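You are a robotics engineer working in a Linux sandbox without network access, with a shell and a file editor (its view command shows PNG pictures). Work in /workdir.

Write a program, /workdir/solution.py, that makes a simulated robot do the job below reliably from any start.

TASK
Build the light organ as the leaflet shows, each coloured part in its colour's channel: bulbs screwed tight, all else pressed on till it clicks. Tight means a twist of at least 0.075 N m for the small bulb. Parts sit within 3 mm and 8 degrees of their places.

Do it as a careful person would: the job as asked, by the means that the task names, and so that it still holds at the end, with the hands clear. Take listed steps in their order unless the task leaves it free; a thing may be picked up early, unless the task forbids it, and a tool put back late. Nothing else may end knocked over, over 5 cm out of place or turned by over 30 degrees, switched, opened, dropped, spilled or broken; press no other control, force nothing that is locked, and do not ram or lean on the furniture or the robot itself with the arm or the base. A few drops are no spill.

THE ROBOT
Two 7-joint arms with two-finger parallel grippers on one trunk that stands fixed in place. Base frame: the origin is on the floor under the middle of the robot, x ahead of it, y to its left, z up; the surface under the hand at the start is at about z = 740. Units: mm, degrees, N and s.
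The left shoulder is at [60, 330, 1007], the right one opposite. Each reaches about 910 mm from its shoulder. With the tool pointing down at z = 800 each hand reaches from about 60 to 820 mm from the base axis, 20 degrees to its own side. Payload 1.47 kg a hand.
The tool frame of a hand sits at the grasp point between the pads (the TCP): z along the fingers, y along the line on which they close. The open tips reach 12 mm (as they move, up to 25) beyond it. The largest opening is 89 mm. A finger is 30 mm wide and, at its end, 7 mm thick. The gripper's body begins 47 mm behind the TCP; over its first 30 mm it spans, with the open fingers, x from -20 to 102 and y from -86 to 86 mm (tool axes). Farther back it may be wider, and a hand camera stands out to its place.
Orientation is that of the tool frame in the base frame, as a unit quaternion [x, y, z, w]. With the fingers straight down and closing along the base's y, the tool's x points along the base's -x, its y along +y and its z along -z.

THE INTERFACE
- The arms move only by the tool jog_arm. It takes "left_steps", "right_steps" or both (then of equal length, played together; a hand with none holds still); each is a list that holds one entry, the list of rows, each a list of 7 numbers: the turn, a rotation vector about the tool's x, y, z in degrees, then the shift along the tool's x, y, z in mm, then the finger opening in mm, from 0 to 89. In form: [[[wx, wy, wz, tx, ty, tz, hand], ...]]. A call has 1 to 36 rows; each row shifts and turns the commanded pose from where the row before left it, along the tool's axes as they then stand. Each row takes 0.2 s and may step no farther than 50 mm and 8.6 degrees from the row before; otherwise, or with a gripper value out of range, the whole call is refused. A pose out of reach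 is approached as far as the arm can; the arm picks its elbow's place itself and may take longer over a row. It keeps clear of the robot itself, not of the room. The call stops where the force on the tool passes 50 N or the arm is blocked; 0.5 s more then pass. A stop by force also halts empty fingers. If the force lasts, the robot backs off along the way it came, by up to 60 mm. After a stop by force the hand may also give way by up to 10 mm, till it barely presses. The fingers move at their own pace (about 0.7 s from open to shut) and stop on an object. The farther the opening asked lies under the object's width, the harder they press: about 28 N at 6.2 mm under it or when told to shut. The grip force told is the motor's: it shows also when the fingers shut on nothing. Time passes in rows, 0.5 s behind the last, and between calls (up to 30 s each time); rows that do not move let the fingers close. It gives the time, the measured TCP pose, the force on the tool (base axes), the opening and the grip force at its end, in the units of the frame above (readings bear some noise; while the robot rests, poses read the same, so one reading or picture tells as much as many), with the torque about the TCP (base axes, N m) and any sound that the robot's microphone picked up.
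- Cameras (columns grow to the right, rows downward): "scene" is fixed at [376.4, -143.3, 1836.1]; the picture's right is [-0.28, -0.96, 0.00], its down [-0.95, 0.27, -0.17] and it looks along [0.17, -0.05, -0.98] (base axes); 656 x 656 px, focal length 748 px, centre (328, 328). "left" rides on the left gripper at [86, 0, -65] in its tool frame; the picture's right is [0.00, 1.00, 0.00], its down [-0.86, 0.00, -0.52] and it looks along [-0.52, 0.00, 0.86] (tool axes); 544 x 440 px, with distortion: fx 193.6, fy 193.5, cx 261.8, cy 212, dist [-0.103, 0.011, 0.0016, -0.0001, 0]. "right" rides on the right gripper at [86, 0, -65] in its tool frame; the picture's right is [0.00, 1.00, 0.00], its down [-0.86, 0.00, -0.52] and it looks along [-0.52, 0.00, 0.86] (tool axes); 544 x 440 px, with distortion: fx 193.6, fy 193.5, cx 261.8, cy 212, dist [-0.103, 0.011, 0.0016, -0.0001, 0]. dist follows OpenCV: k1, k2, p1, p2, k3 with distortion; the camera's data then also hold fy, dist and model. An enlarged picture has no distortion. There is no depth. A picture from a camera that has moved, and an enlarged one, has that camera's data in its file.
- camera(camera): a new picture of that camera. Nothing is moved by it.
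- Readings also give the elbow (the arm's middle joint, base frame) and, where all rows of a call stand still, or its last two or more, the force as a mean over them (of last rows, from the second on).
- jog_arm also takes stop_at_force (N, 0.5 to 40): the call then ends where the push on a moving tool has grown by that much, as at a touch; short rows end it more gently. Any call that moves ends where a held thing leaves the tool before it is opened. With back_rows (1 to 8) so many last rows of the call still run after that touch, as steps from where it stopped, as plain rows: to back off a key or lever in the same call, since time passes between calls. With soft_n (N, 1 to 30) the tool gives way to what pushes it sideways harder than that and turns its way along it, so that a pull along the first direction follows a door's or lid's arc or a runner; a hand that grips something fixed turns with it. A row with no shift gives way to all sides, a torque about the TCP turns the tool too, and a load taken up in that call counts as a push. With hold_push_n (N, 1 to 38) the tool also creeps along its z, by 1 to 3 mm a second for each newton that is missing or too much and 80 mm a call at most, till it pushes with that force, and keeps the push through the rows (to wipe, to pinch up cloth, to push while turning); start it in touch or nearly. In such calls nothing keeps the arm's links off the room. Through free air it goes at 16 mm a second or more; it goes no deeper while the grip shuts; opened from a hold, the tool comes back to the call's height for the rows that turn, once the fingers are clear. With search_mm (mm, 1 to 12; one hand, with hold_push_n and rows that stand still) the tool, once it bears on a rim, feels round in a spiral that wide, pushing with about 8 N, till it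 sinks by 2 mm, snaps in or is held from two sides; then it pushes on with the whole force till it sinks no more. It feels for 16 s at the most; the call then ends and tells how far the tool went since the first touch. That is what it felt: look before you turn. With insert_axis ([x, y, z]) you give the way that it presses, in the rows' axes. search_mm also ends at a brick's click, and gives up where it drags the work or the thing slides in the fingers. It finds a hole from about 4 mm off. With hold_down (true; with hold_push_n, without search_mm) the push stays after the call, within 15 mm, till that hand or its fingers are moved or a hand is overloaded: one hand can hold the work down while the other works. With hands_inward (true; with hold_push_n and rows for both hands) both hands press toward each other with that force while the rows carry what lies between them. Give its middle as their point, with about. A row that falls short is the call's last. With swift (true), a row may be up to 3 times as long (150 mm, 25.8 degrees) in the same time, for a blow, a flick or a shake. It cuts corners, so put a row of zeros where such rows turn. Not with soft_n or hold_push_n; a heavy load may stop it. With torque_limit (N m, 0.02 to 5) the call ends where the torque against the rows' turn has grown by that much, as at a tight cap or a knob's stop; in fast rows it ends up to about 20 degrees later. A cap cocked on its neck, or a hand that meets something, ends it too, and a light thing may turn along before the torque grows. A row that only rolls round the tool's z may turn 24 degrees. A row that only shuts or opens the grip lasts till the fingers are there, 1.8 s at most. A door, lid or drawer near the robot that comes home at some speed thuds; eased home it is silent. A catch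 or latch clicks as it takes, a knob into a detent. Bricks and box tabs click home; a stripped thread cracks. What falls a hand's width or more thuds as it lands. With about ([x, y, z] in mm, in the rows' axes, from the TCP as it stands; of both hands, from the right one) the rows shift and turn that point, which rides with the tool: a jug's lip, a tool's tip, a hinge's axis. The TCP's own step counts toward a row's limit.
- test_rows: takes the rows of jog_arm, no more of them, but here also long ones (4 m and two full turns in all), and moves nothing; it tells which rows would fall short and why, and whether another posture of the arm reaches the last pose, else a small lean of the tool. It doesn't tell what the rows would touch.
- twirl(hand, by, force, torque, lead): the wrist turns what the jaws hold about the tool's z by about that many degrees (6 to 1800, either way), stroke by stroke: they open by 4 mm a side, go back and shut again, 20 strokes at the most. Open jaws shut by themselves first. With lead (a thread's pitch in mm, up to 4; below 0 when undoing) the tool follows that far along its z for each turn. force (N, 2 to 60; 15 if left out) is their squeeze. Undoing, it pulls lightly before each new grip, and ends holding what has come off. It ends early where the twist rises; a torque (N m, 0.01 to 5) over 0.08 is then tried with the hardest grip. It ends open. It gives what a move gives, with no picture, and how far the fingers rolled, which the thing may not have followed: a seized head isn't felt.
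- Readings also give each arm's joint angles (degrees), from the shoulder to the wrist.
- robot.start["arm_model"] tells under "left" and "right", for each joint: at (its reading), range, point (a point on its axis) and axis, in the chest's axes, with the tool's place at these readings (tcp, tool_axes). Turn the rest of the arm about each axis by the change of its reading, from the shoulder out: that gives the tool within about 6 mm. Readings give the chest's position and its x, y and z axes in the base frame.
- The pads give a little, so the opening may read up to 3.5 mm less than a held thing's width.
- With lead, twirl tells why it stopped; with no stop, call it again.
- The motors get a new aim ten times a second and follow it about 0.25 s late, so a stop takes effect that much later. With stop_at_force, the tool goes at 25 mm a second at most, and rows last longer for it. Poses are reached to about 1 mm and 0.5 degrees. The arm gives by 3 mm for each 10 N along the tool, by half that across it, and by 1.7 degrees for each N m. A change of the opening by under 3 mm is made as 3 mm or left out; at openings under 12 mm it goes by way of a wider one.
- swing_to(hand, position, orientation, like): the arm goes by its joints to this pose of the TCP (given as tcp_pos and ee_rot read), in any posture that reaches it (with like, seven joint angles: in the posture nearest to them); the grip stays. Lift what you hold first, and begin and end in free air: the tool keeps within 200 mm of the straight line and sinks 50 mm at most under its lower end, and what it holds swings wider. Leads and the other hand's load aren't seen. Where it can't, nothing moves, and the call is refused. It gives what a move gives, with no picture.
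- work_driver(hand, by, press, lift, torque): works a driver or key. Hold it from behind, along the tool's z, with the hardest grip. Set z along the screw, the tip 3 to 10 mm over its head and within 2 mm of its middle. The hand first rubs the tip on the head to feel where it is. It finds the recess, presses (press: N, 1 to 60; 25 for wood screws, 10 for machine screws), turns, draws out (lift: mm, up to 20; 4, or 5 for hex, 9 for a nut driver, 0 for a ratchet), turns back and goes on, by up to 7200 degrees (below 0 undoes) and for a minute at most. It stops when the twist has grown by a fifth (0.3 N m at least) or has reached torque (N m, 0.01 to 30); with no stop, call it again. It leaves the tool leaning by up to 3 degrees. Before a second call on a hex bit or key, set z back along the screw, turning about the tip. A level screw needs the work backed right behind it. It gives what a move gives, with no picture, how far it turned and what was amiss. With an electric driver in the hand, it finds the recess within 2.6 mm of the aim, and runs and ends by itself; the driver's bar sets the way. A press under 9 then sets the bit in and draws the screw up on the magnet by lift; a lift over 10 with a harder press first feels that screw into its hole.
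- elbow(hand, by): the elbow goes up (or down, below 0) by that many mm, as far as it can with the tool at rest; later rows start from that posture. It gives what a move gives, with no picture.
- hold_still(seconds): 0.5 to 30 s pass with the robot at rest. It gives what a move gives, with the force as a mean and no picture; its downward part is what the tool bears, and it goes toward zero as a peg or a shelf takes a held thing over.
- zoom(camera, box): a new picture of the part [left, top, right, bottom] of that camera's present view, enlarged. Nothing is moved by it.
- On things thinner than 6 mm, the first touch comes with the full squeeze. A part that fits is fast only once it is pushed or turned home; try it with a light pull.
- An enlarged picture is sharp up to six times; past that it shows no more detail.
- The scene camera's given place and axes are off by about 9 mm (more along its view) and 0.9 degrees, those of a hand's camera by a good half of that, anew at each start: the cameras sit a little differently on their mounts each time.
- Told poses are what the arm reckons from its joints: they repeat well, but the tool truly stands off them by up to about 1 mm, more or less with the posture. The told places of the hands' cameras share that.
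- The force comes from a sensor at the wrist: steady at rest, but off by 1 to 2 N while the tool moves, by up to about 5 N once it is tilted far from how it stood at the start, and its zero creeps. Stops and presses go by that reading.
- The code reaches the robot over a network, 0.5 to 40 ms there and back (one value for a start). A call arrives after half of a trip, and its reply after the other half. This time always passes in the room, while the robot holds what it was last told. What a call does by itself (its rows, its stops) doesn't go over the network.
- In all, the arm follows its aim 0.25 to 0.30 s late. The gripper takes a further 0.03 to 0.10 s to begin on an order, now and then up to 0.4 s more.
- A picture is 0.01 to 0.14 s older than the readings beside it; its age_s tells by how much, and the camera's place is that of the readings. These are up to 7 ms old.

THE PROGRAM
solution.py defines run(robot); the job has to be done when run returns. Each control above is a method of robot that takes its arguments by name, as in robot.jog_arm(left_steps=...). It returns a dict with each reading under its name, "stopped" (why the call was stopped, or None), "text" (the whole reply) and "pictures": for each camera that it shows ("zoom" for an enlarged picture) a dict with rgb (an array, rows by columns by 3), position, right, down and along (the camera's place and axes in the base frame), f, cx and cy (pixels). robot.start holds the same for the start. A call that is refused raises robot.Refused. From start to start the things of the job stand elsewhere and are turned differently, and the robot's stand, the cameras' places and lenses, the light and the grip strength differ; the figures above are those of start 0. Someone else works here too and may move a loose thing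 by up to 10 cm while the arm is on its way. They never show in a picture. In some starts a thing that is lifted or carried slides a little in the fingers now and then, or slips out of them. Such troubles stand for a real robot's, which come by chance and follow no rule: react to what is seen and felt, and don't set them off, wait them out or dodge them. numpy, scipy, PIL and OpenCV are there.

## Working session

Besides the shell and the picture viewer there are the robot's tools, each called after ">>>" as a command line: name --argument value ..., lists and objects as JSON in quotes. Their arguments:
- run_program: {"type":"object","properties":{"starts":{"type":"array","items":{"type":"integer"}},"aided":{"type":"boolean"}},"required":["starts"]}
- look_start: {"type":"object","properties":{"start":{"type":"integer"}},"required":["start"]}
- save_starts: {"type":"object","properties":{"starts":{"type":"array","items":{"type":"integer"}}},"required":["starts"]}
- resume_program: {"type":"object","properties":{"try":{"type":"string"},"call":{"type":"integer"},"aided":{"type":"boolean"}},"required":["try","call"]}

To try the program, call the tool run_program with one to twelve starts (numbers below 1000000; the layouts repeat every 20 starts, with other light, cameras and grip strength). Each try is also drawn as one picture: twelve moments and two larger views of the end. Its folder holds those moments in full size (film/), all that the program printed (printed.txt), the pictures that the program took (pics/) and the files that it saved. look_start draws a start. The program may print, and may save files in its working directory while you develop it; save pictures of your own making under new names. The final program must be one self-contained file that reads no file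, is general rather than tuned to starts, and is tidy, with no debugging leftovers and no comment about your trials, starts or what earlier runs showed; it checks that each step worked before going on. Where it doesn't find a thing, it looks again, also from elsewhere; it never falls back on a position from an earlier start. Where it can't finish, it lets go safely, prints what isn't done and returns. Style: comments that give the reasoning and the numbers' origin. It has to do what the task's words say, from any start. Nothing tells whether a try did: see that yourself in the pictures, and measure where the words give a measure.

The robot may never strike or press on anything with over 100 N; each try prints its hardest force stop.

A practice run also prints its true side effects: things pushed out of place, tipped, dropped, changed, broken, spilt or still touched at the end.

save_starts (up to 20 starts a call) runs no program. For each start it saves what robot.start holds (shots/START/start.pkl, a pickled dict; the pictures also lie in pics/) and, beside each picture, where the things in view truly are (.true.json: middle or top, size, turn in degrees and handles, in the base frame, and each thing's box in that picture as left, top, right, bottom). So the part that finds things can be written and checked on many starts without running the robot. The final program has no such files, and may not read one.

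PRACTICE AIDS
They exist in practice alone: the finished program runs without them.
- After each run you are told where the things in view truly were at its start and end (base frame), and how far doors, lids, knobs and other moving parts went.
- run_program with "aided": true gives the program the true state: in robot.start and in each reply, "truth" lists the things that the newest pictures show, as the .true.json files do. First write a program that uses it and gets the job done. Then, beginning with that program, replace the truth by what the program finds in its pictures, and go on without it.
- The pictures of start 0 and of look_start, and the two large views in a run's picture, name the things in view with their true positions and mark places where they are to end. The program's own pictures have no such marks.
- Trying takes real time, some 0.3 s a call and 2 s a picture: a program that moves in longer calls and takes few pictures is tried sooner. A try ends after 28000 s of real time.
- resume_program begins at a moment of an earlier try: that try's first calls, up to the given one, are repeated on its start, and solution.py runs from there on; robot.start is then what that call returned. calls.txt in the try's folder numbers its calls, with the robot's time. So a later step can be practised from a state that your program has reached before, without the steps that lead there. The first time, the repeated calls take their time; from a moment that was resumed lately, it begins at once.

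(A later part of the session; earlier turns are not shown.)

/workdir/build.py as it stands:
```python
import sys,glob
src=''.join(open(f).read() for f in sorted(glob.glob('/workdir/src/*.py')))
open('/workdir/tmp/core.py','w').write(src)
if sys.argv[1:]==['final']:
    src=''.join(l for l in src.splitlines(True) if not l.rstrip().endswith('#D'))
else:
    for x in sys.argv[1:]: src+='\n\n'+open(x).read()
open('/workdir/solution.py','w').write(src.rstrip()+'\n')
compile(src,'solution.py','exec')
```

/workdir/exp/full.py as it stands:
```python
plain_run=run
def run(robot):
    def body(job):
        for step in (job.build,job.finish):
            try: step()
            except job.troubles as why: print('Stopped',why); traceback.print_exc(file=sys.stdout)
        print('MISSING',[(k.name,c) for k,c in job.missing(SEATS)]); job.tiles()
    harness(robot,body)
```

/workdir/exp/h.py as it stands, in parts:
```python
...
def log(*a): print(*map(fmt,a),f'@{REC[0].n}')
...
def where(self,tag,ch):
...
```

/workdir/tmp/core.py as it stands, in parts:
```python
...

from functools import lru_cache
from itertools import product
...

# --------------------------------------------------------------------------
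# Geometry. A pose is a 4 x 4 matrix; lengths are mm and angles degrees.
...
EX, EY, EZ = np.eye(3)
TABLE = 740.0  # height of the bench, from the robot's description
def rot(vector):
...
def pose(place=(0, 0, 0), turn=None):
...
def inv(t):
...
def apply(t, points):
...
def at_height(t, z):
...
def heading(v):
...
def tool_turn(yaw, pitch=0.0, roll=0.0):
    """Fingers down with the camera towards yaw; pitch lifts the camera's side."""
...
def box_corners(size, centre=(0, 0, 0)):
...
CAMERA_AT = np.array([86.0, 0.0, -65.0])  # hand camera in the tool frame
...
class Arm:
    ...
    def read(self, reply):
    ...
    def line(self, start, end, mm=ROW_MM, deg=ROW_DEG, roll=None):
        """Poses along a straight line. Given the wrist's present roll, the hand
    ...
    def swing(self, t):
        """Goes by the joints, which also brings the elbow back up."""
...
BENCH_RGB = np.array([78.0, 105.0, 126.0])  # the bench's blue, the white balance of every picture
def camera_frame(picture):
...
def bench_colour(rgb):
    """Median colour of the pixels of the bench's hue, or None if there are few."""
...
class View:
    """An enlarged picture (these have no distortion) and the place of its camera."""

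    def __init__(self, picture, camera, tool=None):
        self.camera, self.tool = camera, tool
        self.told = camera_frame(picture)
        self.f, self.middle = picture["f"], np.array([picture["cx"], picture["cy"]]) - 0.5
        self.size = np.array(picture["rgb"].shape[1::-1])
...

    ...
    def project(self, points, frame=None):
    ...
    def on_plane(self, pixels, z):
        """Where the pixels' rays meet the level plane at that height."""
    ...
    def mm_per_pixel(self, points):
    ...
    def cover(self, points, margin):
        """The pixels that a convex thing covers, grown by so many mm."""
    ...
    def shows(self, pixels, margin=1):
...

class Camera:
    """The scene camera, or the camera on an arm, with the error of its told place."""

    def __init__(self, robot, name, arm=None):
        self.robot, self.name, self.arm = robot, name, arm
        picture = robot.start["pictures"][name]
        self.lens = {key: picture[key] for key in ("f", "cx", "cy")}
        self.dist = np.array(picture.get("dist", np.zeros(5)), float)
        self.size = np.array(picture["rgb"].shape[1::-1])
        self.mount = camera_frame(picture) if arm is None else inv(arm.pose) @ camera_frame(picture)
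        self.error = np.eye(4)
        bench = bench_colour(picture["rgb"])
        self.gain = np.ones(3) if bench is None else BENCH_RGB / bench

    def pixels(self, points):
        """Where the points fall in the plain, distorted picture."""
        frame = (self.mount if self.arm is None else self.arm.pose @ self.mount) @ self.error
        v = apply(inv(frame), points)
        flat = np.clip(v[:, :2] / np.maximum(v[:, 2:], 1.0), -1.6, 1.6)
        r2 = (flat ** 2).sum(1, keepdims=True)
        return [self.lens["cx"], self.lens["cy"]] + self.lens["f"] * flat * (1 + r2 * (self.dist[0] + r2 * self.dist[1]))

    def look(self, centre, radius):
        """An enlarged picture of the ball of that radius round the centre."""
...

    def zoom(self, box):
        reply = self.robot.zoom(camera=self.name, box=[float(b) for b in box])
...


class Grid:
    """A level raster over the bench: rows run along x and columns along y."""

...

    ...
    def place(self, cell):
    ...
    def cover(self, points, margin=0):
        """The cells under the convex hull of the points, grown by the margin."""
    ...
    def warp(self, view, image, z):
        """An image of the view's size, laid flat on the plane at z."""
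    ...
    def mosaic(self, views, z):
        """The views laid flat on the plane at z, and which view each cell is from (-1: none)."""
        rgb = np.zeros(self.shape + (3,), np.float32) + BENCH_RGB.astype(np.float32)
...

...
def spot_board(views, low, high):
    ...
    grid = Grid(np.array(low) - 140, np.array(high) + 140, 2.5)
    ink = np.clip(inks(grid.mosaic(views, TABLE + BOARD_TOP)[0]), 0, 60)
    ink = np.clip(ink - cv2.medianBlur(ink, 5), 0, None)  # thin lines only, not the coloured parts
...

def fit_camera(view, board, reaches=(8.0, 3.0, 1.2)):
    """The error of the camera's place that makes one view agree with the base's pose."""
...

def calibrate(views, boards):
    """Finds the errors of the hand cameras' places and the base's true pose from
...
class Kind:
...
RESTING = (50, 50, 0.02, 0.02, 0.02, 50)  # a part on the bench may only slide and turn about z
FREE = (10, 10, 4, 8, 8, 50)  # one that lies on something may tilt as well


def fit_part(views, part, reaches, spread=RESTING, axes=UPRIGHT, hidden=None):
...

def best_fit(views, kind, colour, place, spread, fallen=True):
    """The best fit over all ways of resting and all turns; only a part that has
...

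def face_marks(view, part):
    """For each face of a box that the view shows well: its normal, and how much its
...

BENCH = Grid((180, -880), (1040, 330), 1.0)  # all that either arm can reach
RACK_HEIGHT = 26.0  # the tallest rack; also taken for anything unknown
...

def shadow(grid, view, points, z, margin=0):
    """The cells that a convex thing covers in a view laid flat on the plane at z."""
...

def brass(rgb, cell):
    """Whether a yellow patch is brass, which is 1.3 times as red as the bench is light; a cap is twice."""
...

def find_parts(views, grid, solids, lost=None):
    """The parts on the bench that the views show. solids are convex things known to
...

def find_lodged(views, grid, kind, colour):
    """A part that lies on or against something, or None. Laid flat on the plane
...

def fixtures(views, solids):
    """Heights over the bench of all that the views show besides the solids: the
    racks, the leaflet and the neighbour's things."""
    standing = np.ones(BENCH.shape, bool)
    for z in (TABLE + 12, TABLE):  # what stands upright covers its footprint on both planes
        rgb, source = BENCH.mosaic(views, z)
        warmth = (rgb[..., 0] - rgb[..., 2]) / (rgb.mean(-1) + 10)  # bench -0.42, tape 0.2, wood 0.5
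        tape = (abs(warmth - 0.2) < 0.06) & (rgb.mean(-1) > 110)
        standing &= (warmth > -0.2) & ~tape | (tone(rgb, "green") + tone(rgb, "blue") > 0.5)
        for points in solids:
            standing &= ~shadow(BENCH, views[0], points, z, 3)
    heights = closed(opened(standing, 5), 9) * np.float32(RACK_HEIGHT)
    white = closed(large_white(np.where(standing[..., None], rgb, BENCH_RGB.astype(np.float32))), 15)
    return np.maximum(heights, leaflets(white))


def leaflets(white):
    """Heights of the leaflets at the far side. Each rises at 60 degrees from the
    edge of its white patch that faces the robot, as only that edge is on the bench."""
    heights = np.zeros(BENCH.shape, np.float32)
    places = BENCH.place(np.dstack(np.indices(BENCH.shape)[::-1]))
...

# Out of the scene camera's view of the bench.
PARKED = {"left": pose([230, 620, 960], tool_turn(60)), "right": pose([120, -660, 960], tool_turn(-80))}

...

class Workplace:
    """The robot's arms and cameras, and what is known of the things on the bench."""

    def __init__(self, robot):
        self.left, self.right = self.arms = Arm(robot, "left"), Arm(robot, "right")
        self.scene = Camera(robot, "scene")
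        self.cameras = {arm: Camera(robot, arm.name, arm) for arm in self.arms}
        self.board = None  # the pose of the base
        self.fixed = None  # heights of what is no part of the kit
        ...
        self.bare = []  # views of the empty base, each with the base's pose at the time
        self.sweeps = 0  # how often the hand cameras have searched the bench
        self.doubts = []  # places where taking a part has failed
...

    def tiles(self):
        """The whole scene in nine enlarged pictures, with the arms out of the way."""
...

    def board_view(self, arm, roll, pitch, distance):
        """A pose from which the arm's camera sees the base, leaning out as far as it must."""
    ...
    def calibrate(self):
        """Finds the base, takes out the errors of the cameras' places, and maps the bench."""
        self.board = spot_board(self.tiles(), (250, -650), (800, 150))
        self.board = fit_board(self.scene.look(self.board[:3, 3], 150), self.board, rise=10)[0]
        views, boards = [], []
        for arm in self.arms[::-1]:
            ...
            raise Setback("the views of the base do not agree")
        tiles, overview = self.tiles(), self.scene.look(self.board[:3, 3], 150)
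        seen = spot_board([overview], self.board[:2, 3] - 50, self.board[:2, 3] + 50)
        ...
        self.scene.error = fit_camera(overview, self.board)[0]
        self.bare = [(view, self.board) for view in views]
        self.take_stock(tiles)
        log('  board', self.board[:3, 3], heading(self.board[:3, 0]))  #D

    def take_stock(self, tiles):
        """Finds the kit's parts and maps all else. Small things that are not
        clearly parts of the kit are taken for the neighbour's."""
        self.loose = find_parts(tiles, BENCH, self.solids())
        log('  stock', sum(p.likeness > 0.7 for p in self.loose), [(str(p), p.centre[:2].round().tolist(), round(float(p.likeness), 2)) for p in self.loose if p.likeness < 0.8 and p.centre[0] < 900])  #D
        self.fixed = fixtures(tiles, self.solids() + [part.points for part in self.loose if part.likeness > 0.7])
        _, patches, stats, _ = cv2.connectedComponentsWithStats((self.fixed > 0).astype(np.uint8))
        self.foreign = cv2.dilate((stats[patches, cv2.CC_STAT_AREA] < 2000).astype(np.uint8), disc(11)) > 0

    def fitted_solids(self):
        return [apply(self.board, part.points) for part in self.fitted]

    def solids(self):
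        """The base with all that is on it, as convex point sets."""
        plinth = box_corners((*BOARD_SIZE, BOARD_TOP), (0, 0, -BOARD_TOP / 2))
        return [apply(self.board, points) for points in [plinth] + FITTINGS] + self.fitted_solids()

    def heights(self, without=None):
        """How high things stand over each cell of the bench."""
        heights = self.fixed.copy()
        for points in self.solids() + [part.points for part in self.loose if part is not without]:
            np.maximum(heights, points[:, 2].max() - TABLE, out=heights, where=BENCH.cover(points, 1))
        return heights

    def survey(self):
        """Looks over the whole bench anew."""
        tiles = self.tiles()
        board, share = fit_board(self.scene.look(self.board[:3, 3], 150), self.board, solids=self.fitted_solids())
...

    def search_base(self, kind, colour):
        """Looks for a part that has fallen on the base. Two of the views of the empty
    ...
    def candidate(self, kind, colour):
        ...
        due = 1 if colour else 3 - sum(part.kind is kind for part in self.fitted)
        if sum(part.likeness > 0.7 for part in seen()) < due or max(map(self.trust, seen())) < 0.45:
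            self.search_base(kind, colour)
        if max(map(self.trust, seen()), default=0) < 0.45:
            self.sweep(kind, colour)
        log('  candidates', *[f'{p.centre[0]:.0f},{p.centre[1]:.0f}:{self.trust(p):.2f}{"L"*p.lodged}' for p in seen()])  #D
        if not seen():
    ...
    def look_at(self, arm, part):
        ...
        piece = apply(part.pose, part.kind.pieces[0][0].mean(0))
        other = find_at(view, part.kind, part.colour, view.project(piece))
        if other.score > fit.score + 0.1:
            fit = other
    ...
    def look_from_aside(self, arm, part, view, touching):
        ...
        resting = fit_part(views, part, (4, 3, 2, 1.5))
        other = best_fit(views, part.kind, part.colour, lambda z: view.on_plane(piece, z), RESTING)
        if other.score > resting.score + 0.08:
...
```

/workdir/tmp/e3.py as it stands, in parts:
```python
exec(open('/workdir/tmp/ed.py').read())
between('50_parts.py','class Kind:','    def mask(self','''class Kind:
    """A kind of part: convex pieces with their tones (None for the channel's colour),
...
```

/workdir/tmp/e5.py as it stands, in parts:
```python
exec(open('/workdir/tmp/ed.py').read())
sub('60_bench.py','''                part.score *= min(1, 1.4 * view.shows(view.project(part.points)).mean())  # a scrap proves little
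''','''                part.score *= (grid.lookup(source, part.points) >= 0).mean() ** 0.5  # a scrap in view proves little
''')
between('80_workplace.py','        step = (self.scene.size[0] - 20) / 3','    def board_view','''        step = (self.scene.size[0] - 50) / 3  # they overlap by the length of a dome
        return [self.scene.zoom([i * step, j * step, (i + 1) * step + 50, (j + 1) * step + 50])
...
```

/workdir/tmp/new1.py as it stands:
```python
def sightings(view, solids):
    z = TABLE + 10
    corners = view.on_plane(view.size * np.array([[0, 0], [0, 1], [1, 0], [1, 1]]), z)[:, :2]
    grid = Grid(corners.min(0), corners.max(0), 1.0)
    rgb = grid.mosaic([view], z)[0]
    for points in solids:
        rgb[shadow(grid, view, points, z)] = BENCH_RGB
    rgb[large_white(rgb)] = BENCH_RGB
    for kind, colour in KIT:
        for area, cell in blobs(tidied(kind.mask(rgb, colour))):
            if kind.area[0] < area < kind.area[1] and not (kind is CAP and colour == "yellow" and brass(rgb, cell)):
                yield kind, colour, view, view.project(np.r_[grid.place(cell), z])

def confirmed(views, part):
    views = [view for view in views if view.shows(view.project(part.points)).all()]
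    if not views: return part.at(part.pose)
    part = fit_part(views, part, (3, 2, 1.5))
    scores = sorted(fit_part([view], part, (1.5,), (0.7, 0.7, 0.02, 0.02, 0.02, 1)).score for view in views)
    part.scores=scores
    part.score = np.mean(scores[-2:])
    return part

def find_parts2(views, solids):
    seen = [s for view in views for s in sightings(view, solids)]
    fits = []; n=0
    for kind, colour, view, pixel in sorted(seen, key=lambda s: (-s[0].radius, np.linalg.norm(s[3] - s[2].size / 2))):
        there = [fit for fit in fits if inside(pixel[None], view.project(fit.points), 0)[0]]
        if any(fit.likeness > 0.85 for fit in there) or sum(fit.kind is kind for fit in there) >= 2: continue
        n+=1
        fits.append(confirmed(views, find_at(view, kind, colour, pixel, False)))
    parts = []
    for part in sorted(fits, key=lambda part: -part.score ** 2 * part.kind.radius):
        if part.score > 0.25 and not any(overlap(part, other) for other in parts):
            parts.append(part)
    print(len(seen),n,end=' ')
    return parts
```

View /workdir/tmp/a.png

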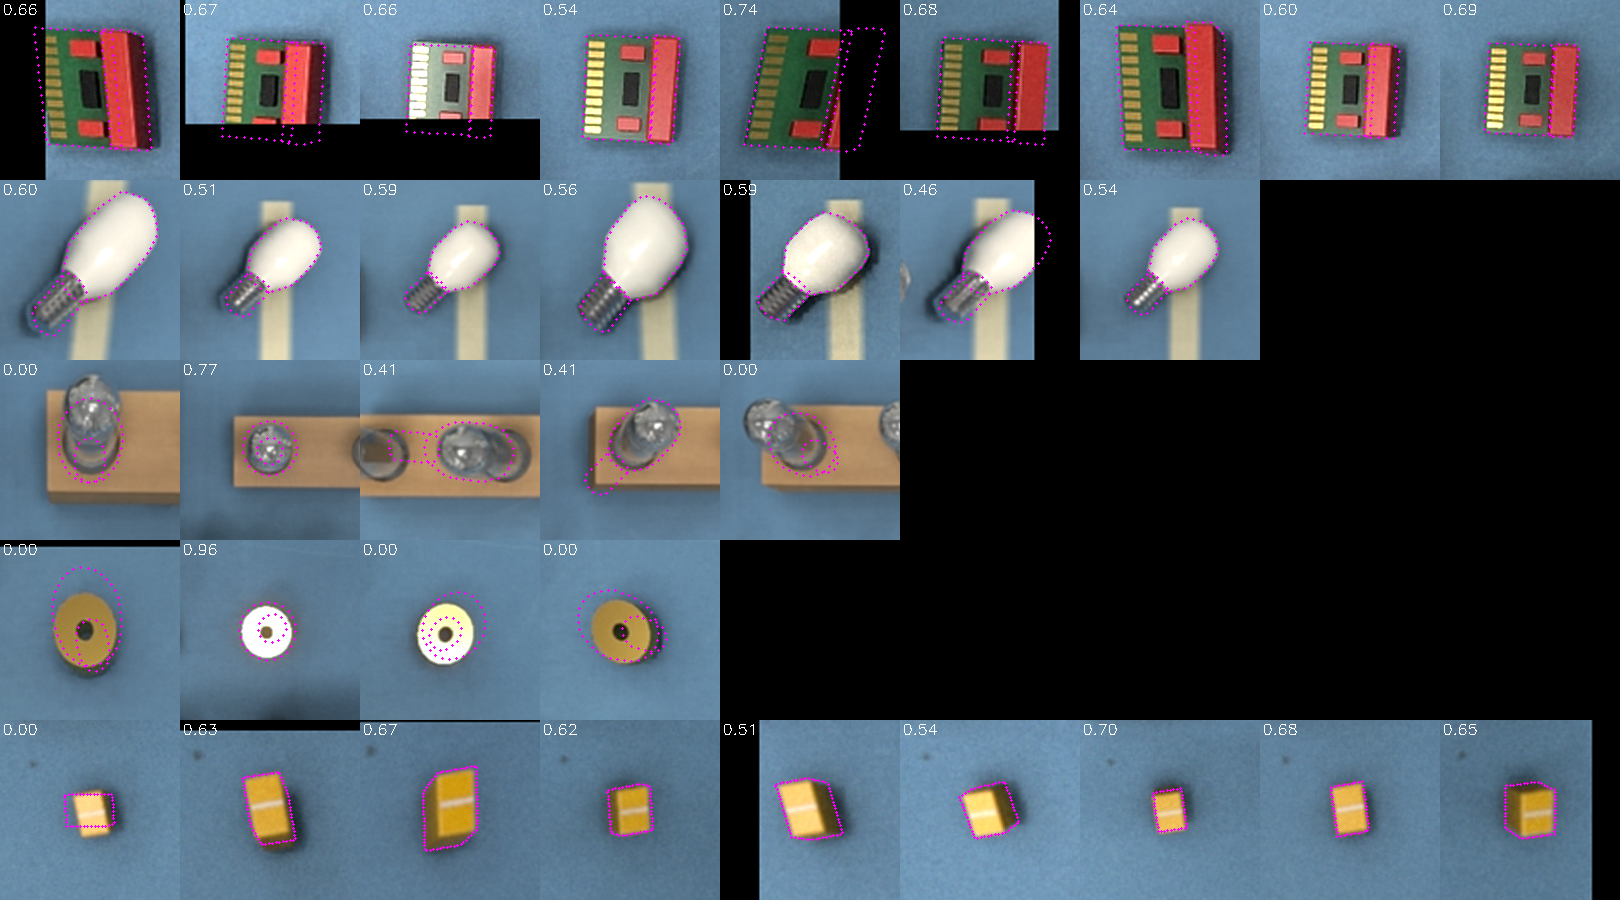

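```bash
cd /workdir && cat > tmp/e40.py <<'E'
exec(open('/workdir/tmp/ed.py').read())
# ---- views
between('30_views.py','class Camera:','    def pixels(self','''class Camera:
    """The camera on an arm, with the error of its told place."""

    def __init__(self, robot, arm):
        self.robot, self.name, self.arm = robot, arm.name, arm
        picture = robot.start["pictures"][arm.name]
        self.f, self.middle = picture["f"], np.array([picture["cx"], picture["cy"]])
        self.dist = np.array(picture["dist"], float)
        self.size = np.array(picture["rgb"].shape[1::-1])
        self.mount = inv(arm.pose) @ camera_frame(picture)
        self.error = np.eye(4)
        bench = bench_colour(picture["rgb"])
        self.gain = np.ones(3) if bench is None else BENCH_RGB / bench

''')
sub('30_views.py','''        frame = (self.mount if self.arm is None else self.arm.pose @ self.mount) @ self.error
        v = apply(inv(frame), points)
''','''        v = apply(inv(self.arm.pose @ self.mount @ self.error), points)
''')
sub('30_views.py','''[self.lens["cx"], self.lens["cy"]] + self.lens["f"] * flat''','''self.middle + self.f * flat''')
between('30_views.py','    def zoom(self, box):','class Grid:','''    def look_ahead(self):
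        """An enlarged picture of what lies beyond the fingers, which begin 7 degrees
        below the camera's axis. Its middle is 14 degrees off the fingers' line."""
        return self.zoom([*(self.middle - self.f * np.array([0.55, 0.75])),
                          *(self.middle + self.f * np.array([0.55, 0.09]))])

    def zoom(self, box):
        reply = self.robot.zoom(camera=self.name, box=[float(b) for b in box])
        return View(reply["pictures"]["zoom"], self)


''')
sub('30_views.py','''    def __init__(self, picture, camera, tool=None):
        self.camera, self.tool = camera, tool
        self.told = camera_frame(picture)
''','''    def __init__(self, picture, camera):
        self.camera, self.told = camera, camera_frame(picture)
        self.tool = self.told @ inv(camera.mount)  # told with more digits than the tool's own pose
''')
between('30_views.py','        """The views laid flat on the plane at z, and which','# ----------' if False else None,'''        """The views laid flat on the plane at z; each cell is from the one it is most central in."""
        rgb = np.zeros(self.shape + (3,), np.float32) + BENCH_RGB.astype(np.float32)
        best = np.zeros(self.shape, np.float32)
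        for view in views:
            u, v = (np.minimum(np.arange(n), np.arange(n)[::-1]).astype(np.float32) for n in view.size)
            inside = self.warp(view, np.minimum.outer(v, u) - 1, z)  # pixels from the picture's border
            blur = max(0.3, 0.4 * self.step / view.mm_per_pixel(view.on_plane(view.size / 2, z)))
            flat = self.warp(view, cv2.GaussianBlur(view.rgb, (0, 0), blur), z)
            np.copyto(rgb, flat, where=(inside > best)[..., None])
            np.maximum(best, inside, out=best)
        return rgb


''')
# ---- board
sub('40_board.py','grid.mosaic(views, TABLE + BOARD_TOP)[0]','grid.mosaic(views, TABLE + BOARD_TOP)')
between('40_board.py','def fit_camera(','def calibrate(','')
# ---- parts
between('50_parts.py','def best_fit(','def face_marks(','''def fits_by_rest(views, kind, colour, place, spread=RESTING):
    """For each way of resting, the best fit over all turns. place gives the
    middle of the part's first piece from the height that this has then."""
    piece = kind.pieces[0][0]
    for rest, height in kind.rests:
        rough = []
        for yaw in range(0, kind.symmetry, 30):
            turn = rot(yaw * EZ) @ rest
            offset = turn @ (piece.min(0) + piece.max(0)) / 2
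            guess = Part(kind, colour, pose(place(TABLE + height + offset[2]) - offset, turn))
            rough.append(fit_part(views, guess, (kind.radius / 3, kind.radius / 5), spread))
        rough.sort(key=lambda part: part.score)
        yield max((fit_part(views, part, (4, 3, 2, 1.5), spread) for part in rough[-4:]), key=lambda part: part.support)


def best_fit(views, kind, colour, place, spread=RESTING):
    """The best of those fits. In one slanting view, a part that lies can pass for one that stands."""
    return max(fits_by_rest(views, kind, colour, place, spread),
               key=lambda part: part.support - 0.3 * abs(part.support) * (part.standing and len(views) == 1))


''')
# ---- bench
sub('60_bench.py','BENCH = Grid((180, -880), (1040, 330), 1.0)','BENCH = Grid((180, -880), (1040, 480), 1.0)')
between('60_bench.py','def shadow(','def brass(','')
between('60_bench.py','def find_parts(','def find_lodged(','''def sightings(view, solids):
    """The patches in a view that have the tone and the size of a part, each with
    its middle pixel. solids are convex things known to stand there."""
    z = TABLE + 10
    corners = view.on_plane(view.size * np.array([[0, 0], [0, 1], [1, 0], [1, 1]]), z)[:, :2]
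    grid = Grid(corners.min(0), corners.max(0), 1.0)
    rgb = grid.mosaic([view], z)
    for points in solids:
        rgb[grid.cover(view.on_plane(view.project(points), z))] = BENCH_RGB
    rgb[large_white(rgb)] = BENCH_RGB
    return [(kind, colour, view, view.project(np.r_[grid.place(cell), z]))
            for kind, colour in KIT for area, cell in blobs(tidied(kind.mask(rgb, colour)))
            if kind.area[0] < area < kind.area[1] and not (kind is CAP and colour == "yellow" and brass(rgb, cell))]


def confirmed(views, part):
    """The part fitted to all views that show it, and scored by the best two: glare
    may spoil one view of a real part, but a look-alike fits from one side only."""
    views = [view for view in views if view.shows(view.project(part.centre))]
    if not views:
        return part.at(part.pose)
    part = fit_part(views, part, (3, 2, 1.5))
    scores = sorted(fit_part([view], part, (1.5,), NUDGED).score * view.shows(view.project(part.points)).mean() ** 0.5
                    for view in views)
    part.score = np.mean([scores[0] / 2, *scores][-2:])
    return part


def find_parts(views, solids, lost=None):
    """The parts on the bench that the views show. Of the lost kind and colour,
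    poor fits count too. A small model may fit a piece of a large part, so the
    large ones are tried first and count for more."""
    fits, seen = [], [sighting for view in views for sighting in sightings(view, solids)]
    for kind, colour, view, pixel in sorted(seen, key=lambda s: (-s[0].radius, np.linalg.norm(s[3] - s[2].size / 2))):
        there = [fit for fit in fits if inside(pixel[None], view.project(fit.points), 0)[0]]
        if all(fit.likeness < 0.8 for fit in there) and sum(fit.kind is kind for fit in there) < 2:
            guesses = fits_by_rest([view], kind, colour, lambda z: view.on_plane(pixel, z))
            fits.append(max((confirmed(views, guess) for guess in guesses), key=lambda fit: fit.support))
    parts = []
    for part in sorted(fits, key=lambda part: -part.likeness ** 2 * part.kind.radius):
        least = 0.15 if (part.kind, part.colour) == lost else 0.45
        if part.likeness > least and not any(overlap(part, other) for other in parts):
            parts.append(part)
    return parts


''')
between('60_bench.py','def fixtures(','def leaflets(','''def fixtures(views, solids):
    """Heights over the bench of all that the views show besides the solids: the
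    racks, the leaflets and the neighbour's things. What stands upright covers
    its footprint from every side."""
    shown, covered = np.zeros((2, *BENCH.shape), np.float32)
    for view in views:
        rgb, clear = view.smooth, np.ones(view.smooth.shape[:2], np.float32)
        warmth = (rgb[..., 0] - rgb[..., 2]) / (rgb.mean(-1) + 10)  # bench -0.42, tape 0.2, wood 0.5
        tape = (abs(warmth - 0.2) < 0.06) & (rgb.mean(-1) > 110)
        thing = (warmth > -0.2) & ~tape | (tone(rgb, "green") + tone(rgb, "blue") > 0.5)
        for points in solids:
            clear[view.cover(points, 3)] = 0
        shown += BENCH.warp(view, clear, TABLE + 2)
        covered += BENCH.warp(view, clear * thing, TABLE + 2)
    standing = opened(covered > 0.6 * shown + 0.01, 5)
    white = large_white(np.where(standing[..., None], BENCH.mosaic(views, TABLE), BENCH_RGB.astype(np.float32)))
    return np.maximum(closed(standing, 9) * np.float32(RACK_HEIGHT), leaflets(closed(white, 15)))


''')
sub('50_parts.py','''FREE = (10, 10, 4, 8, 8, 50)  # one that lies on something may tilt as well
''','''FREE = (10, 10, 4, 8, 8, 50)  # one that lies on something may tilt as well
NUDGED = (0.5, 0.5, 0.02, 0.02, 0.02, 1)  # what the arm's reckoning differs by between views
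''')
# ---- workplace
sub('80_workplace.py','''# Out of the scene camera's view of the bench.
''','''# Where each arm is out of the other one's way, wherever that works.
''')
sub('80_workplace.py','''

class Workplace:''','''
# Views of the whole bench from 380 mm, overlapping so that each place is in about
# four. The rows are the camera's x and the hand's pitch; the last one looks ahead.
SWEEP_ROWS = ((310, 14), (470, 14), (620, 14), (700, 31))
SWEEP_COLUMNS = {"right": (-700, -500, -300), "left": (-100, 100, 300)}
SWEEP_SHIFTS = ((0, 0), (-60, -80), (-25, 70))  # glare and what is hidden change with the viewpoint


class Workplace:''')
sub('80_workplace.py','''        self.scene = Camera(robot, "scene")
        self.cameras = {arm: Camera(robot, arm.name, arm) for arm in self.arms}
''','''        self.cameras = {arm: Camera(robot, arm) for arm in self.arms}
''')
sub('80_workplace.py','how often the hand cameras have searched the bench','how often the bench has been looked over')
between('80_workplace.py','    def tiles(self):','    def board_view(','''    def sweep(self):
        """Views of the whole bench, from other places each time. The scene camera
        may stand so low that things hide each other, so the hands take them."""
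        self.park()
        views, (dx, dy) = [], SWEEP_SHIFTS[self.sweeps % len(SWEEP_SHIFTS)]
        self.sweeps += 1
        for arm in self.arms:
            for k, y in enumerate(SWEEP_COLUMNS[arm.name]):
                for x, pitch in SWEEP_ROWS[::(-1) ** k]:
                    turn = tool_turn(0, pitch)
                    with suppress(Setback):  # the neighbouring views make up for one out of reach
                        arm.swing(pose([x + dx, y + dy, TABLE + 380] - turn @ CAMERA_AT, turn))
                        views.append(self.cameras[arm].look_ahead())
            arm.swing(PARKED[arm.name])
        log('  sweep', len(views))  #D
        return views

''')
sub('80_workplace.py','''        self.board = spot_board(self.tiles(), (250, -650), (800, 150))
        self.board = fit_board(self.scene.look(self.board[:3, 3], 150), self.board, rise=10)[0]
''','''        overviews = self.sweep()
        self.board = spot_board(overviews, (250, -650), (800, 150))
''')
between('80_workplace.py','        tiles, overview = self.tiles()','    def heights(self','''        self.bare = [(view, self.board) for view in views]
        self.take_stock(overviews)
        log('  board', self.board[:3, 3], heading(self.board[:3, 0]))  #D

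    def take_stock(self, views):
        """Finds the kit's parts and maps all else. Of each kind the kit has a known
        number; what looks less like one than those is the neighbour's."""
        for more in (1, 2, 0):
            found = sorted(find_parts(views, self.solids()), key=lambda part: -part.likeness)
            # Nothing has fallen yet, so a bulb that seems to stand is a washer or a valve.
            found = [part for part in found if not part.standing and (part.kind is not BULB or part.pose[2, 2] < 0.7)]
            self.loose = [part for kind, colour in KIT for part in
                          [part for part in found if (part.kind, part.colour) == (kind, colour)][:1 if colour else 3]]
            sure = [part for part in self.loose if part.likeness > 0.65]
            log('  stock', len(sure), [(str(p), p.centre[:2].round().tolist(), round(float(p.likeness), 2), p in self.loose) for p in found if p.likeness < 0.75 or p not in self.loose])  #D
            if len(sure) == 3 * len(SEATS) or not more:
                break
            views = views + self.sweep()
        self.fixed = fixtures(views, self.solids() + [part.points for part in sure])
        _, patches, stats, _ = cv2.connectedComponentsWithStats((self.fixed > 0).astype(np.uint8))
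        self.foreign = cv2.dilate((stats[patches, cv2.CC_STAT_AREA] < 2000).astype(np.uint8), disc(11)) > 0

    def fitted_solids(self, board=None):
        return [apply(self.board if board is None else board, part.points) for part in self.fitted]

    def solids(self):
        """The base with all that is on it, as convex point sets."""
        plinth = box_corners((*BOARD_SIZE, BOARD_TOP), (0, 0, -BOARD_TOP / 2))
        return [apply(self.board, points) for points in [plinth] + FITTINGS] + self.fitted_solids()

''')
between('80_workplace.py','    def survey(self):','    def search_base(','''    def survey(self, lost=None):
        """Looks over the whole bench anew. The base may have been moved as well."""
        views, centre = self.sweep(), self.board[:3, 3]
        for guess in (self.board, spot_board(views, centre[:2] - 130, centre[:2] + 130)):
            fits = [fit_board(view, guess, solids=self.fitted_solids(guess))
                    for view in views if view.shows(view.project(guess[:3, 3]), 30)]
            board, share = max(fits, key=lambda fit: fit[1], default=(None, 0))
            log('  survey', share, share and board[:3, 3] - centre)  #D
            if share > 0.6:
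                self.board = at_height(board, centre[2])
                break
        self.loose = find_parts(views, self.solids(), lost)

''')
sub('80_workplace.py','''        if sum(part.likeness > 0.7 for part in seen()) < due or max(map(self.trust, seen())) < 0.45:
            self.search_base(kind, colour)
        if max(map(self.trust, seen()), default=0) < 0.45:
            self.sweep(kind, colour)
''','''        if sum(self.trust(part) > 0.6 for part in seen()) < due:
            self.search_base(kind, colour)
        if max(map(self.trust, seen()), default=0) < 0.45:
            self.survey((kind, colour))
''')
sub('80_workplace.py','''        other = find_at(view, part.kind, part.colour, view.project(piece))
''','''        other = best_fit([view], part.kind, part.colour, lambda z: view.on_plane(view.project(piece), z))
''')
sub('80_workplace.py','lambda z: view.on_plane(piece, z), RESTING)','lambda z: view.on_plane(piece, z))')
sub('00_doc.py','from functools','from contextlib import suppress\nfrom functools') if 'from functools' in open('/workdir/src/00_doc.py').read() else sub('10_geometry.py','from functools','from contextlib import suppress\nfrom functools')
E
python3 tmp/e40.py && sed -i 's/; job.tiles()$/; job.cameras[job.right]/' exp/full.py && python3 build.py exp/h.py exp/full.py && grep -n "find_at\|\.tiles\|\.scene\|mosaic(\|shadow(" tmp/core.py exp/*.py | cut -c1-150; tail -8 src/30_views.py
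```

```text
tmp/core.py:512:    def mosaic(self, views, z):
tmp/core.py:575:    ink = np.clip(inks(grid.mosaic(views, TABLE + BOARD_TOP)), 0, 60)
tmp/core.py:977:    rgb = grid.mosaic([view], z)
tmp/core.py:1052:    white = large_white(np.where(standing[..., None], BENCH.mosaic(views, TABLE), BENCH_RGB.astype(np.float32)))
exp/drop.py:37:        print('MISSING',[(k.name,c) for k in SEATS for c in range(3) if (k,c) not in job.done]); job.tiles()
            inside = self.warp(view, np.minimum.outer(v, u) - 1, z)  # pixels from the picture's border
            blur = max(0.3, 0.4 * self.step / view.mm_per_pixel(view.on_plane(view.size / 2, z)))
            flat = self.warp(view, cv2.GaussianBlur(view.rgb, (0, 0), blur), z)
            np.copyto(rgb, flat, where=(inside > best)[..., None])
            np.maximum(best, inside, out=best)
        return rgb
```

```bash
cd /workdir && sed -i 's/; job.cameras\[job.right\]$//' exp/full.py && sed -i 's/; job.tiles()$//' exp/drop.py && sed -i 's/return View(d,cam,None.*$/return View(d,cam)/' tmp/st.py && cat > tmp/t34.py <<'E'
exec(open('/workdir/tmp/sw.py').read())
out=[]; ims=[]
for run in sys.argv[1:]:
    job,a,b=load(run); T=truth(run); job.sweep=lambda: (print('   SECOND SWEEP'),b)[1]
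    print(run,end=' '); t0=time.time(); job.take_stock(a); P=job.loose
    s=''
    for t in T:
        if 'base' in t['name']: continue
        c=np.array(t['centre']); m=[p for p in P if p.kind.name.split()[-1] in t['name'] and (p.colour or '') in t['name'] and np.linalg.norm(p.centre[:2]-c[:2])<12]
        if not m: s+=f" MISS {t['name']} {c[:2]}"; continue
        p=m[0]; out.append((p.kind.name,p.colour,p.score,np.linalg.norm(p.centre-c)))
        if np.linalg.norm(p.centre-c)>4.5: s+=f" [{p} {p.centre-c} {p.likeness:.2f}]"
    print(f'      {time.time()-t0:.0f}s',s)
    rgb=BENCH.mosaic(a,TABLE+10)
    for m,col in (((job.fixed>0),(255,0,255)),(job.fixed>RACK_HEIGHT,(255,0,0)),(job.foreign,(0,255,0))):
        cv2.drawContours(rgb,cv2.findContours(m.astype(np.uint8),cv2.RETR_LIST,cv2.CHAIN_APPROX_NONE)[0],-1,col,2)
    ims.append(cv2.resize(np.clip(rgb[::-1,::-1][100:,130:1250],0,255).astype(np.uint8),None,fx=.55,fy=.55,interpolation=cv2.INTER_AREA))
for k in sorted(set((o[0],o[1] or '') for o in out)):
    v=np.array([o[2:] for o in out if (o[0],o[1] or '')==k]); print(k,np.percentile(v[:,0],[0,10,50,90]),'err',np.percentile(v[:,1],[50,100]))
ims+=[ims[0]*0]*(-len(ims)%3)
cv2.imwrite('/workdir/tmp/a.png',np.vstack([np.hstack(ims[i:i+3]) for i in range(0,min(9,len(ims)),3)])[...,::-1])
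E
python3 build.py exp/h.py exp/full.py; python3 tmp/t34.py 025_start{0,1,2,3,4,5,6,7,8,9}
```

```text
025_start0   stock 18 [('red fader cap', [837.0, -293.0], 0.48, False)] @0
      19s 
025_start1   stock 18 [('red filter card', [667.0, -506.0], 0.74, True), ('yellow filter card', [645.0, -731.0], 0.68, True), ('yellow fader cap', [540.0, 35.0], 0.46, False)] @0
      18s 
025_start2   stock 18 [] @0
      13s 
025_start3   stock 17 [('relay', [678.0, -511.0], 0.7, False)] @0
   SECOND SWEEP
  stock 17 [('relay', [678.0, -511.0], 0.68, False), ('relay', [665.0, -502.0], 0.53, False)] @0
   SECOND SWEEP
  stock 17 [('relay', [677.0, -511.0], 0.76, False), ('relay', [665.0, -502.0], 0.55, False), ('fuse', [103.0, -490.0], 0.55, False), ('fuse', [882.0, -42.0], 0.51, False)] @0
      71s  MISS yellow filter card [ 682. -510.]
025_start4   stock 18 [('yellow fader cap', [473.0, -575.0], 0.75, True), ('relay', [836.0, 39.0], 0.74, True)] @0
      14s 
025_start5   stock 18 [('yellow fader cap', [687.0, -310.0], 0.72, True)] @0
      16s 
025_start6   stock 18 [('blue fader cap', [1022.0, -258.0], 0.57, False)] @0
      20s 
025_start7   stock 18 [('yellow fader cap', [452.0, -435.0], 0.73, True), ('yellow fader cap', [540.0, 192.0], 0.46, False)] @0
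      14s 
025_start8   stock 16 [('yellow fader cap', [344.0, -346.0], 0.72, True), ('fuse', [515.0, 307.0], 0.64, False), ('relay', [737.0, -170.0], 0.63, True), ('relay', [459.0, -307.0], 0.58, False)] @0
   SECOND SWEEP
  stock 18 [('yellow fader cap', [344.0, -346.0], 0.74, True), ('yellow fader cap', [539.0, 248.0], 0.55, False)] @0
      41s 
025_start9   stock 17 [('yellow fader cap', [442.0, -380.0], 0.72, True), ('blue fader cap', [1024.0, -258.0], 0.57, False), ('relay', [422.0, -8.0], 0.56, True)] @0
   SECOND SWEEP
  stock 18 [('blue fader cap', [1024.0, -258.0], 0.57, False), ('yellow fader cap', [540.0, 249.0], 0.5, False)] @0
      47s 
('bulb', '') [0.58 0.64 0.69 0.76] err [1.49 2.82]
('dome', 'red') [0.72 0.8  0.92 0.95] err [1.94 3.53]
('dome', 'yellow') [0.67 0.72 0.83 0.87] err [2.24 3.59]
('fader cap', 'red') [0.69 0.7  0.8  0.83] err [2.   2.96]
('fader cap', 'yellow') [0.61 0.62 0.69 0.75] err [1.72 3.82]
('filter card', 'blue') [0.63 0.65 0.7  0.74] err [1.97 3.11]
('filter card', 'red') [0.57 0.65 0.69 0.76] err [1.68 2.48]
('filter card', 'yellow') [0.52 0.59 0.66 0.7 ] err [2.06 3.36]
('fuse', '') [0.52 0.53 0.57 0.65] err [0.97 2.83]
('relay', '') [0.69 0.78 0.81 0.86] err [1.47 3.25]
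```

View /workdir/tmp/a.png

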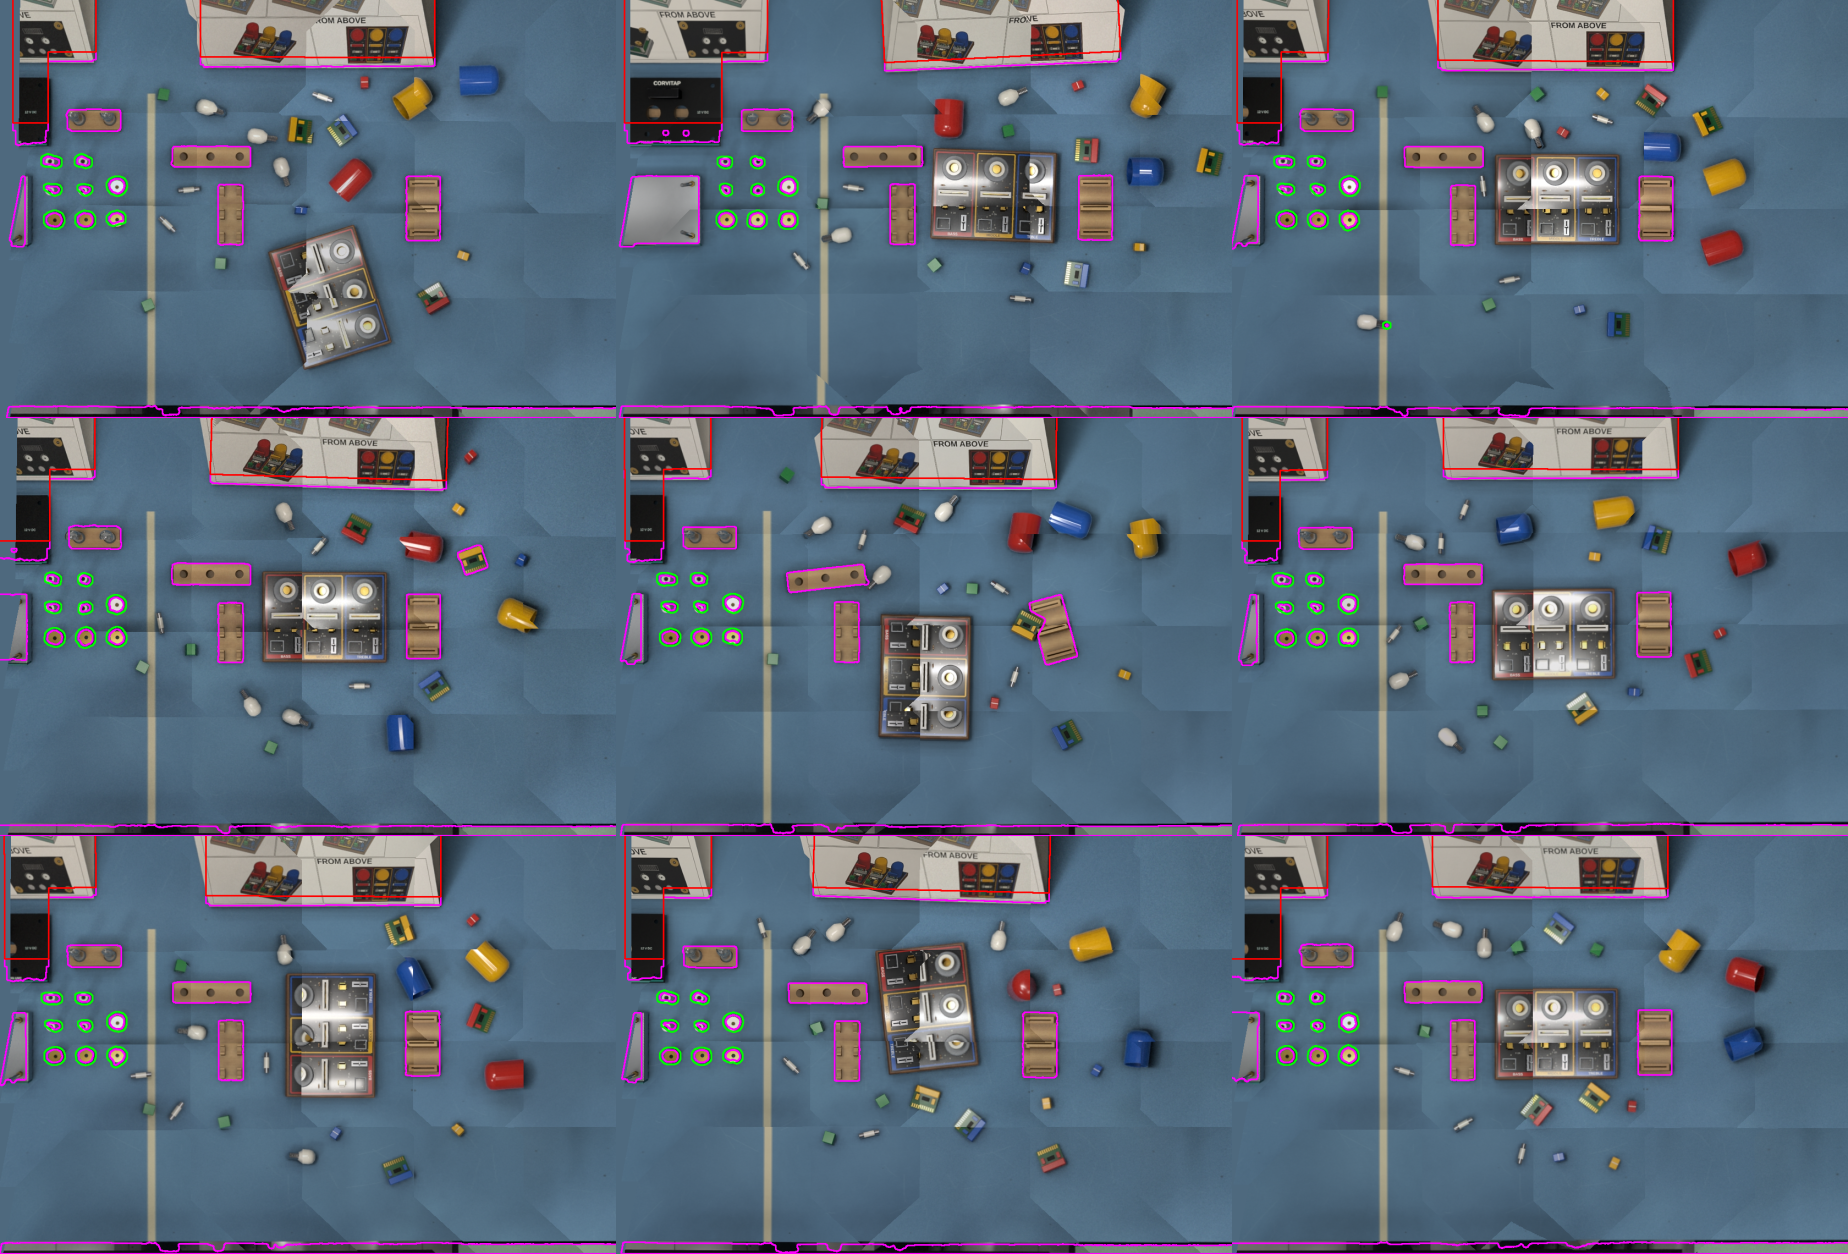

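```bash
cd /workdir && cat > tmp/t35.py <<'E'
exec(open('/workdir/tmp/sw.py').read())
for run,xy,kind,col in (('025_start3',(682,-510),CARD,'yellow'),('025_start8',(461,-309),CARD,'yellow'),('025_start8',(736,-171),RELAY,None),('025_start9',(422,-8),RELAY,None),('025_start7',(455,-432),CAP,'yellow')):
    job,a,b=load(run); c=np.array([*xy,748.]); print(run,kind.name)
    S=[s for v in a if v.shows(v.project(c),-20) for s in sightings(v,job.solids()) if s[0] is kind and s[1]==col and np.linalg.norm(s[3]-v.project(c))<45]
    for k,_,v,px in sorted(S,key=lambda s:np.linalg.norm(s[3]-s[2].size/2))[:5]:
        print('  ',(v.on_plane(px,748)-c)[:2].round(),end=' ')
        for g in fits_by_rest([v],kind,col,lambda z:v.on_plane(px,z)):
            f=confirmed(a,g); print(f'| {g.score:.2f}->{f.score:.2f} s{f.support:.0f} {(f.centre-c)[:2].round()}',end=' ')
        print()
E
python3 tmp/t35.py
```

```text
025_start3 filter card
   [-17.  -5.] | 0.32->0.25 s-285 [-32. -10.] | 0.59->0.63 s-62 [13.  4.] | 0.29->0.26 s-208 [-11.  18.] 
   [10.  4.] | 0.69->0.65 s103 [-2. -1.] | 0.59->0.63 s-62 [13.  4.] | 0.31->0.21 s-227 [ 2. -0.] 
   [8. 4.] | 0.62->0.65 s102 [-2. -1.] | 0.68->0.63 s-62 [13.  4.] | 0.30->0.21 s-238 [-6.  8.] 
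   [-16.  -5.] | 0.36->0.27 s-308 [-13.  -7.] | 0.08->0.10 s-299 [-17.  -5.] | 0.29->0.25 s-211 [-11.   1.] 
   [ 4. 15.] | 0.59->0.65 s102 [-2. -1.] | 0.70->0.63 s-62 [13.  4.] | 0.71->0.17 s-217 [9. 3.] 
025_start8 filter card
   [10. -9.] | 0.59->0.58 s-87 [0. 1.] | 0.74->0.61 s-33 [12. -8.] | 0.30->0.24 s-120 [-4. -4.] 
   [-16.   4.] | 0.29->0.24 s-309 [-8.  9.] | 0.13->0.22 s-195 [-8. 11.] | 0.29->0.23 s-167 [-4. 10.] 
   [12. -5.] | 0.64->0.58 s-84 [0. 1.] | 0.57->0.61 s-92 [12. -8.] | 0.27->0.24 s-123 [-4. -4.] 
   [  7. -13.] | 0.81->0.58 s-90 [0. 1.] | 0.75->0.61 s-29 [12. -8.] | 0.47->0.20 s-169 [ 17. -28.] 
   [10. -5.] | 0.53->0.58 s-85 [0. 1.] | 0.46->0.61 s-33 [12. -8.] | 0.16->0.21 s-275 [27. 10.] 
025_start8 relay
   [1. 1.] | 0.87->0.80 s-5 [1. 1.] | 0.68->0.58 s65 [0. 0.] | 0.53->0.51 s17 [0. 0.] 
   [2. 0.] | 0.87->0.81 s-15 [1. 0.] | 0.44->0.59 s64 [1. 1.] | 0.39->0.52 s31 [1. 1.] 
   [2. 3.] | 0.78->0.81 s-20 [1. 0.] | 0.51->0.58 s65 [0. 0.] | 0.42->0.50 s8 [0. 0.] 
   [3. 3.] | 0.80->0.81 s-21 [1. 0.] | 0.60->0.58 s64 [0. 0.] | 0.57->0.47 s-3 [0. 0.] 
025_start9 relay
   [0. 0.] | 0.83->0.81 s56 [0. 1.] | 0.56->0.52 s56 [0. 0.] | 0.44->0.37 s-8 [0. 0.] 
   [0. 3.] | 0.84->0.82 s56 [0. 1.] | 0.57->0.53 s59 [0. 0.] | 0.44->0.37 s-5 [0. 0.] 
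   [2. 1.] | 0.79->0.81 s53 [1. 1.] | 0.53->0.53 s59 [0. 0.] | 0.53->0.57 s54 [1. 0.] 
   [2. 3.] | 0.84->0.81 s52 [1. 1.] | 0.65->0.53 s62 [0. 0.] | 0.58->0.56 s52 [1. 0.] 
025_start7 fader cap
   [-3. -1.] | 0.62->0.62 s65 [-3. -3.] | 0.50->0.57 s62 [-3. -3.] | 0.41->0.39 s-38 [-3. -3.] 
   [ 0. -1.] | 0.57->0.62 s65 [-3. -3.] | 0.58->0.57 s62 [-3. -3.] | 0.63->0.43 s-35 [-2. -3.] 
   [-2. -2.] | 0.67->0.62 s65 [-3. -3.] | 0.63->0.57 s62 [-3. -3.] | 0.49->0.42 s-42 [-3. -3.] 
```

```bash
cd /workdir && cat > tmp/e41.py <<'E'
exec(open('/workdir/tmp/ed.py').read())
between('60_bench.py','def confirmed(','def find_lodged(','''def confirmed(views, part):
    """The part fitted to all views that show it, and judged by the best two: glare
    may spoil one view of a real part, but a look-alike fits from one side only."""
    views = [view for view in views if view.shows(view.project(part.centre))]
    if not views:
        return part.at(part.pose)
    part, fits = fit_part(views, part, (3, 2, 1.5)), []
    for view in views:
        fit = fit_part([view], part, (1.5,), NUDGED)
        fits.append((fit.support, fit.score * view.shows(view.project(part.points)).mean() ** 0.5))
    part.support, part.score = np.sum(sorted(fits)[-2:], axis=0) / min(2, len(fits) + 0.35)
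    return part


def find_parts(views, solids, lost=None):
    """The parts on the bench that the views show. Of the lost kind and colour,
    poor fits count too. A small model may fit a piece of a large part, so the
    large ones are tried first, and of two in one place the longer outline wins."""
    fits, seen = [], [sighting for view in views for sighting in sightings(view, solids)]
    for kind, colour, view, pixel in sorted(seen, key=lambda s: (-s[0].radius, np.linalg.norm(s[3] - s[2].size / 2))):
        there = [fit for fit in fits if inside(pixel[None], view.project(fit.points), 0)[0]]
        if all(fit.likeness < 0.8 or fit.standing for fit in there) and sum(fit.kind is kind for fit in there) < 3:
            guesses = fits_by_rest([view], kind, colour, lambda z: view.on_plane(pixel, z))
            fits.append(max((confirmed(views, guess) for guess in guesses), key=lambda fit: fit.support))
    parts = []
    for part in sorted(fits, key=lambda part: -part.support):
        wanted = (part.kind, part.colour) == lost
        rivals = [other for other in parts if not wanted or other.kind is part.kind or other.likeness > 0.75]
        if part.likeness > (0.15 if wanted else 0.45) and not any(overlap(part, other) for other in rivals):
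            parts.append(part)
    return parts


''')
E
python3 tmp/e41.py; python3 build.py exp/h.py exp/full.py; python3 tmp/t34.py 025_start{0,1,2,3,4,5,6,7,8,9}
```

```text
025_start0   stock 18 [('red fader cap', [837.0, -293.0], 0.48, False)] @0
      22s 
025_start1   stock 18 [('blue filter card', [440.0, -488.0], 0.74, True), ('red filter card', [667.0, -506.0], 0.7, True), ('yellow filter card', [645.0, -731.0], 0.67, True), ('yellow fader cap', [540.0, 35.0], 0.46, False)] @0
      30s 
025_start2   stock 18 [] @0
      21s 
025_start3   stock 18 [('blue filter card', [451.0, -441.0], 0.75, True)] @0
      26s 
025_start4   stock 18 [('relay', [836.0, 39.0], 0.74, True)] @0
      33s 
025_start5   stock 18 [('yellow fader cap', [687.0, -310.0], 0.72, True)] @0
      24s 
025_start6   stock 18 [('blue fader cap', [1022.0, -258.0], 0.57, False)] @0
      29s 
025_start7   stock 18 [('yellow fader cap', [452.0, -435.0], 0.7, True), ('yellow fader cap', [540.0, 192.0], 0.46, False)] @0
      25s 
025_start8   stock 18 [('yellow fader cap', [344.0, -346.0], 0.72, True), ('fuse', [515.0, 307.0], 0.64, False)] @0
      27s 
025_start9   stock 18 [('yellow fader cap', [442.0, -380.0], 0.72, True), ('blue fader cap', [1024.0, -258.0], 0.56, False)] @0
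      20s 
('bulb', '') [0.58 0.61 0.68 0.75] err [1.44 2.82]
('dome', 'red') [0.72 0.8  0.88 0.92] err [1.97 3.53]
('dome', 'yellow') [0.49 0.7  0.83 0.86] err [2.24 4.32]
('fader cap', 'red') [0.69 0.72 0.79 0.8 ] err [2.06 2.96]
('fader cap', 'yellow') [0.6  0.61 0.69 0.74] err [1.99 3.82]
('filter card', 'blue') [0.57 0.57 0.66 0.7 ] err [1.92 3.11]
('filter card', 'red') [0.54 0.64 0.68 0.76] err [1.7  2.48]
('filter card', 'yellow') [0.52 0.58 0.65 0.69] err [2.19 3.36]
('fuse', '') [0.49 0.52 0.56 0.61] err [0.97 2.83]
('relay', '') [0.69 0.76 0.8  0.84] err [1.47 3.  ]
```

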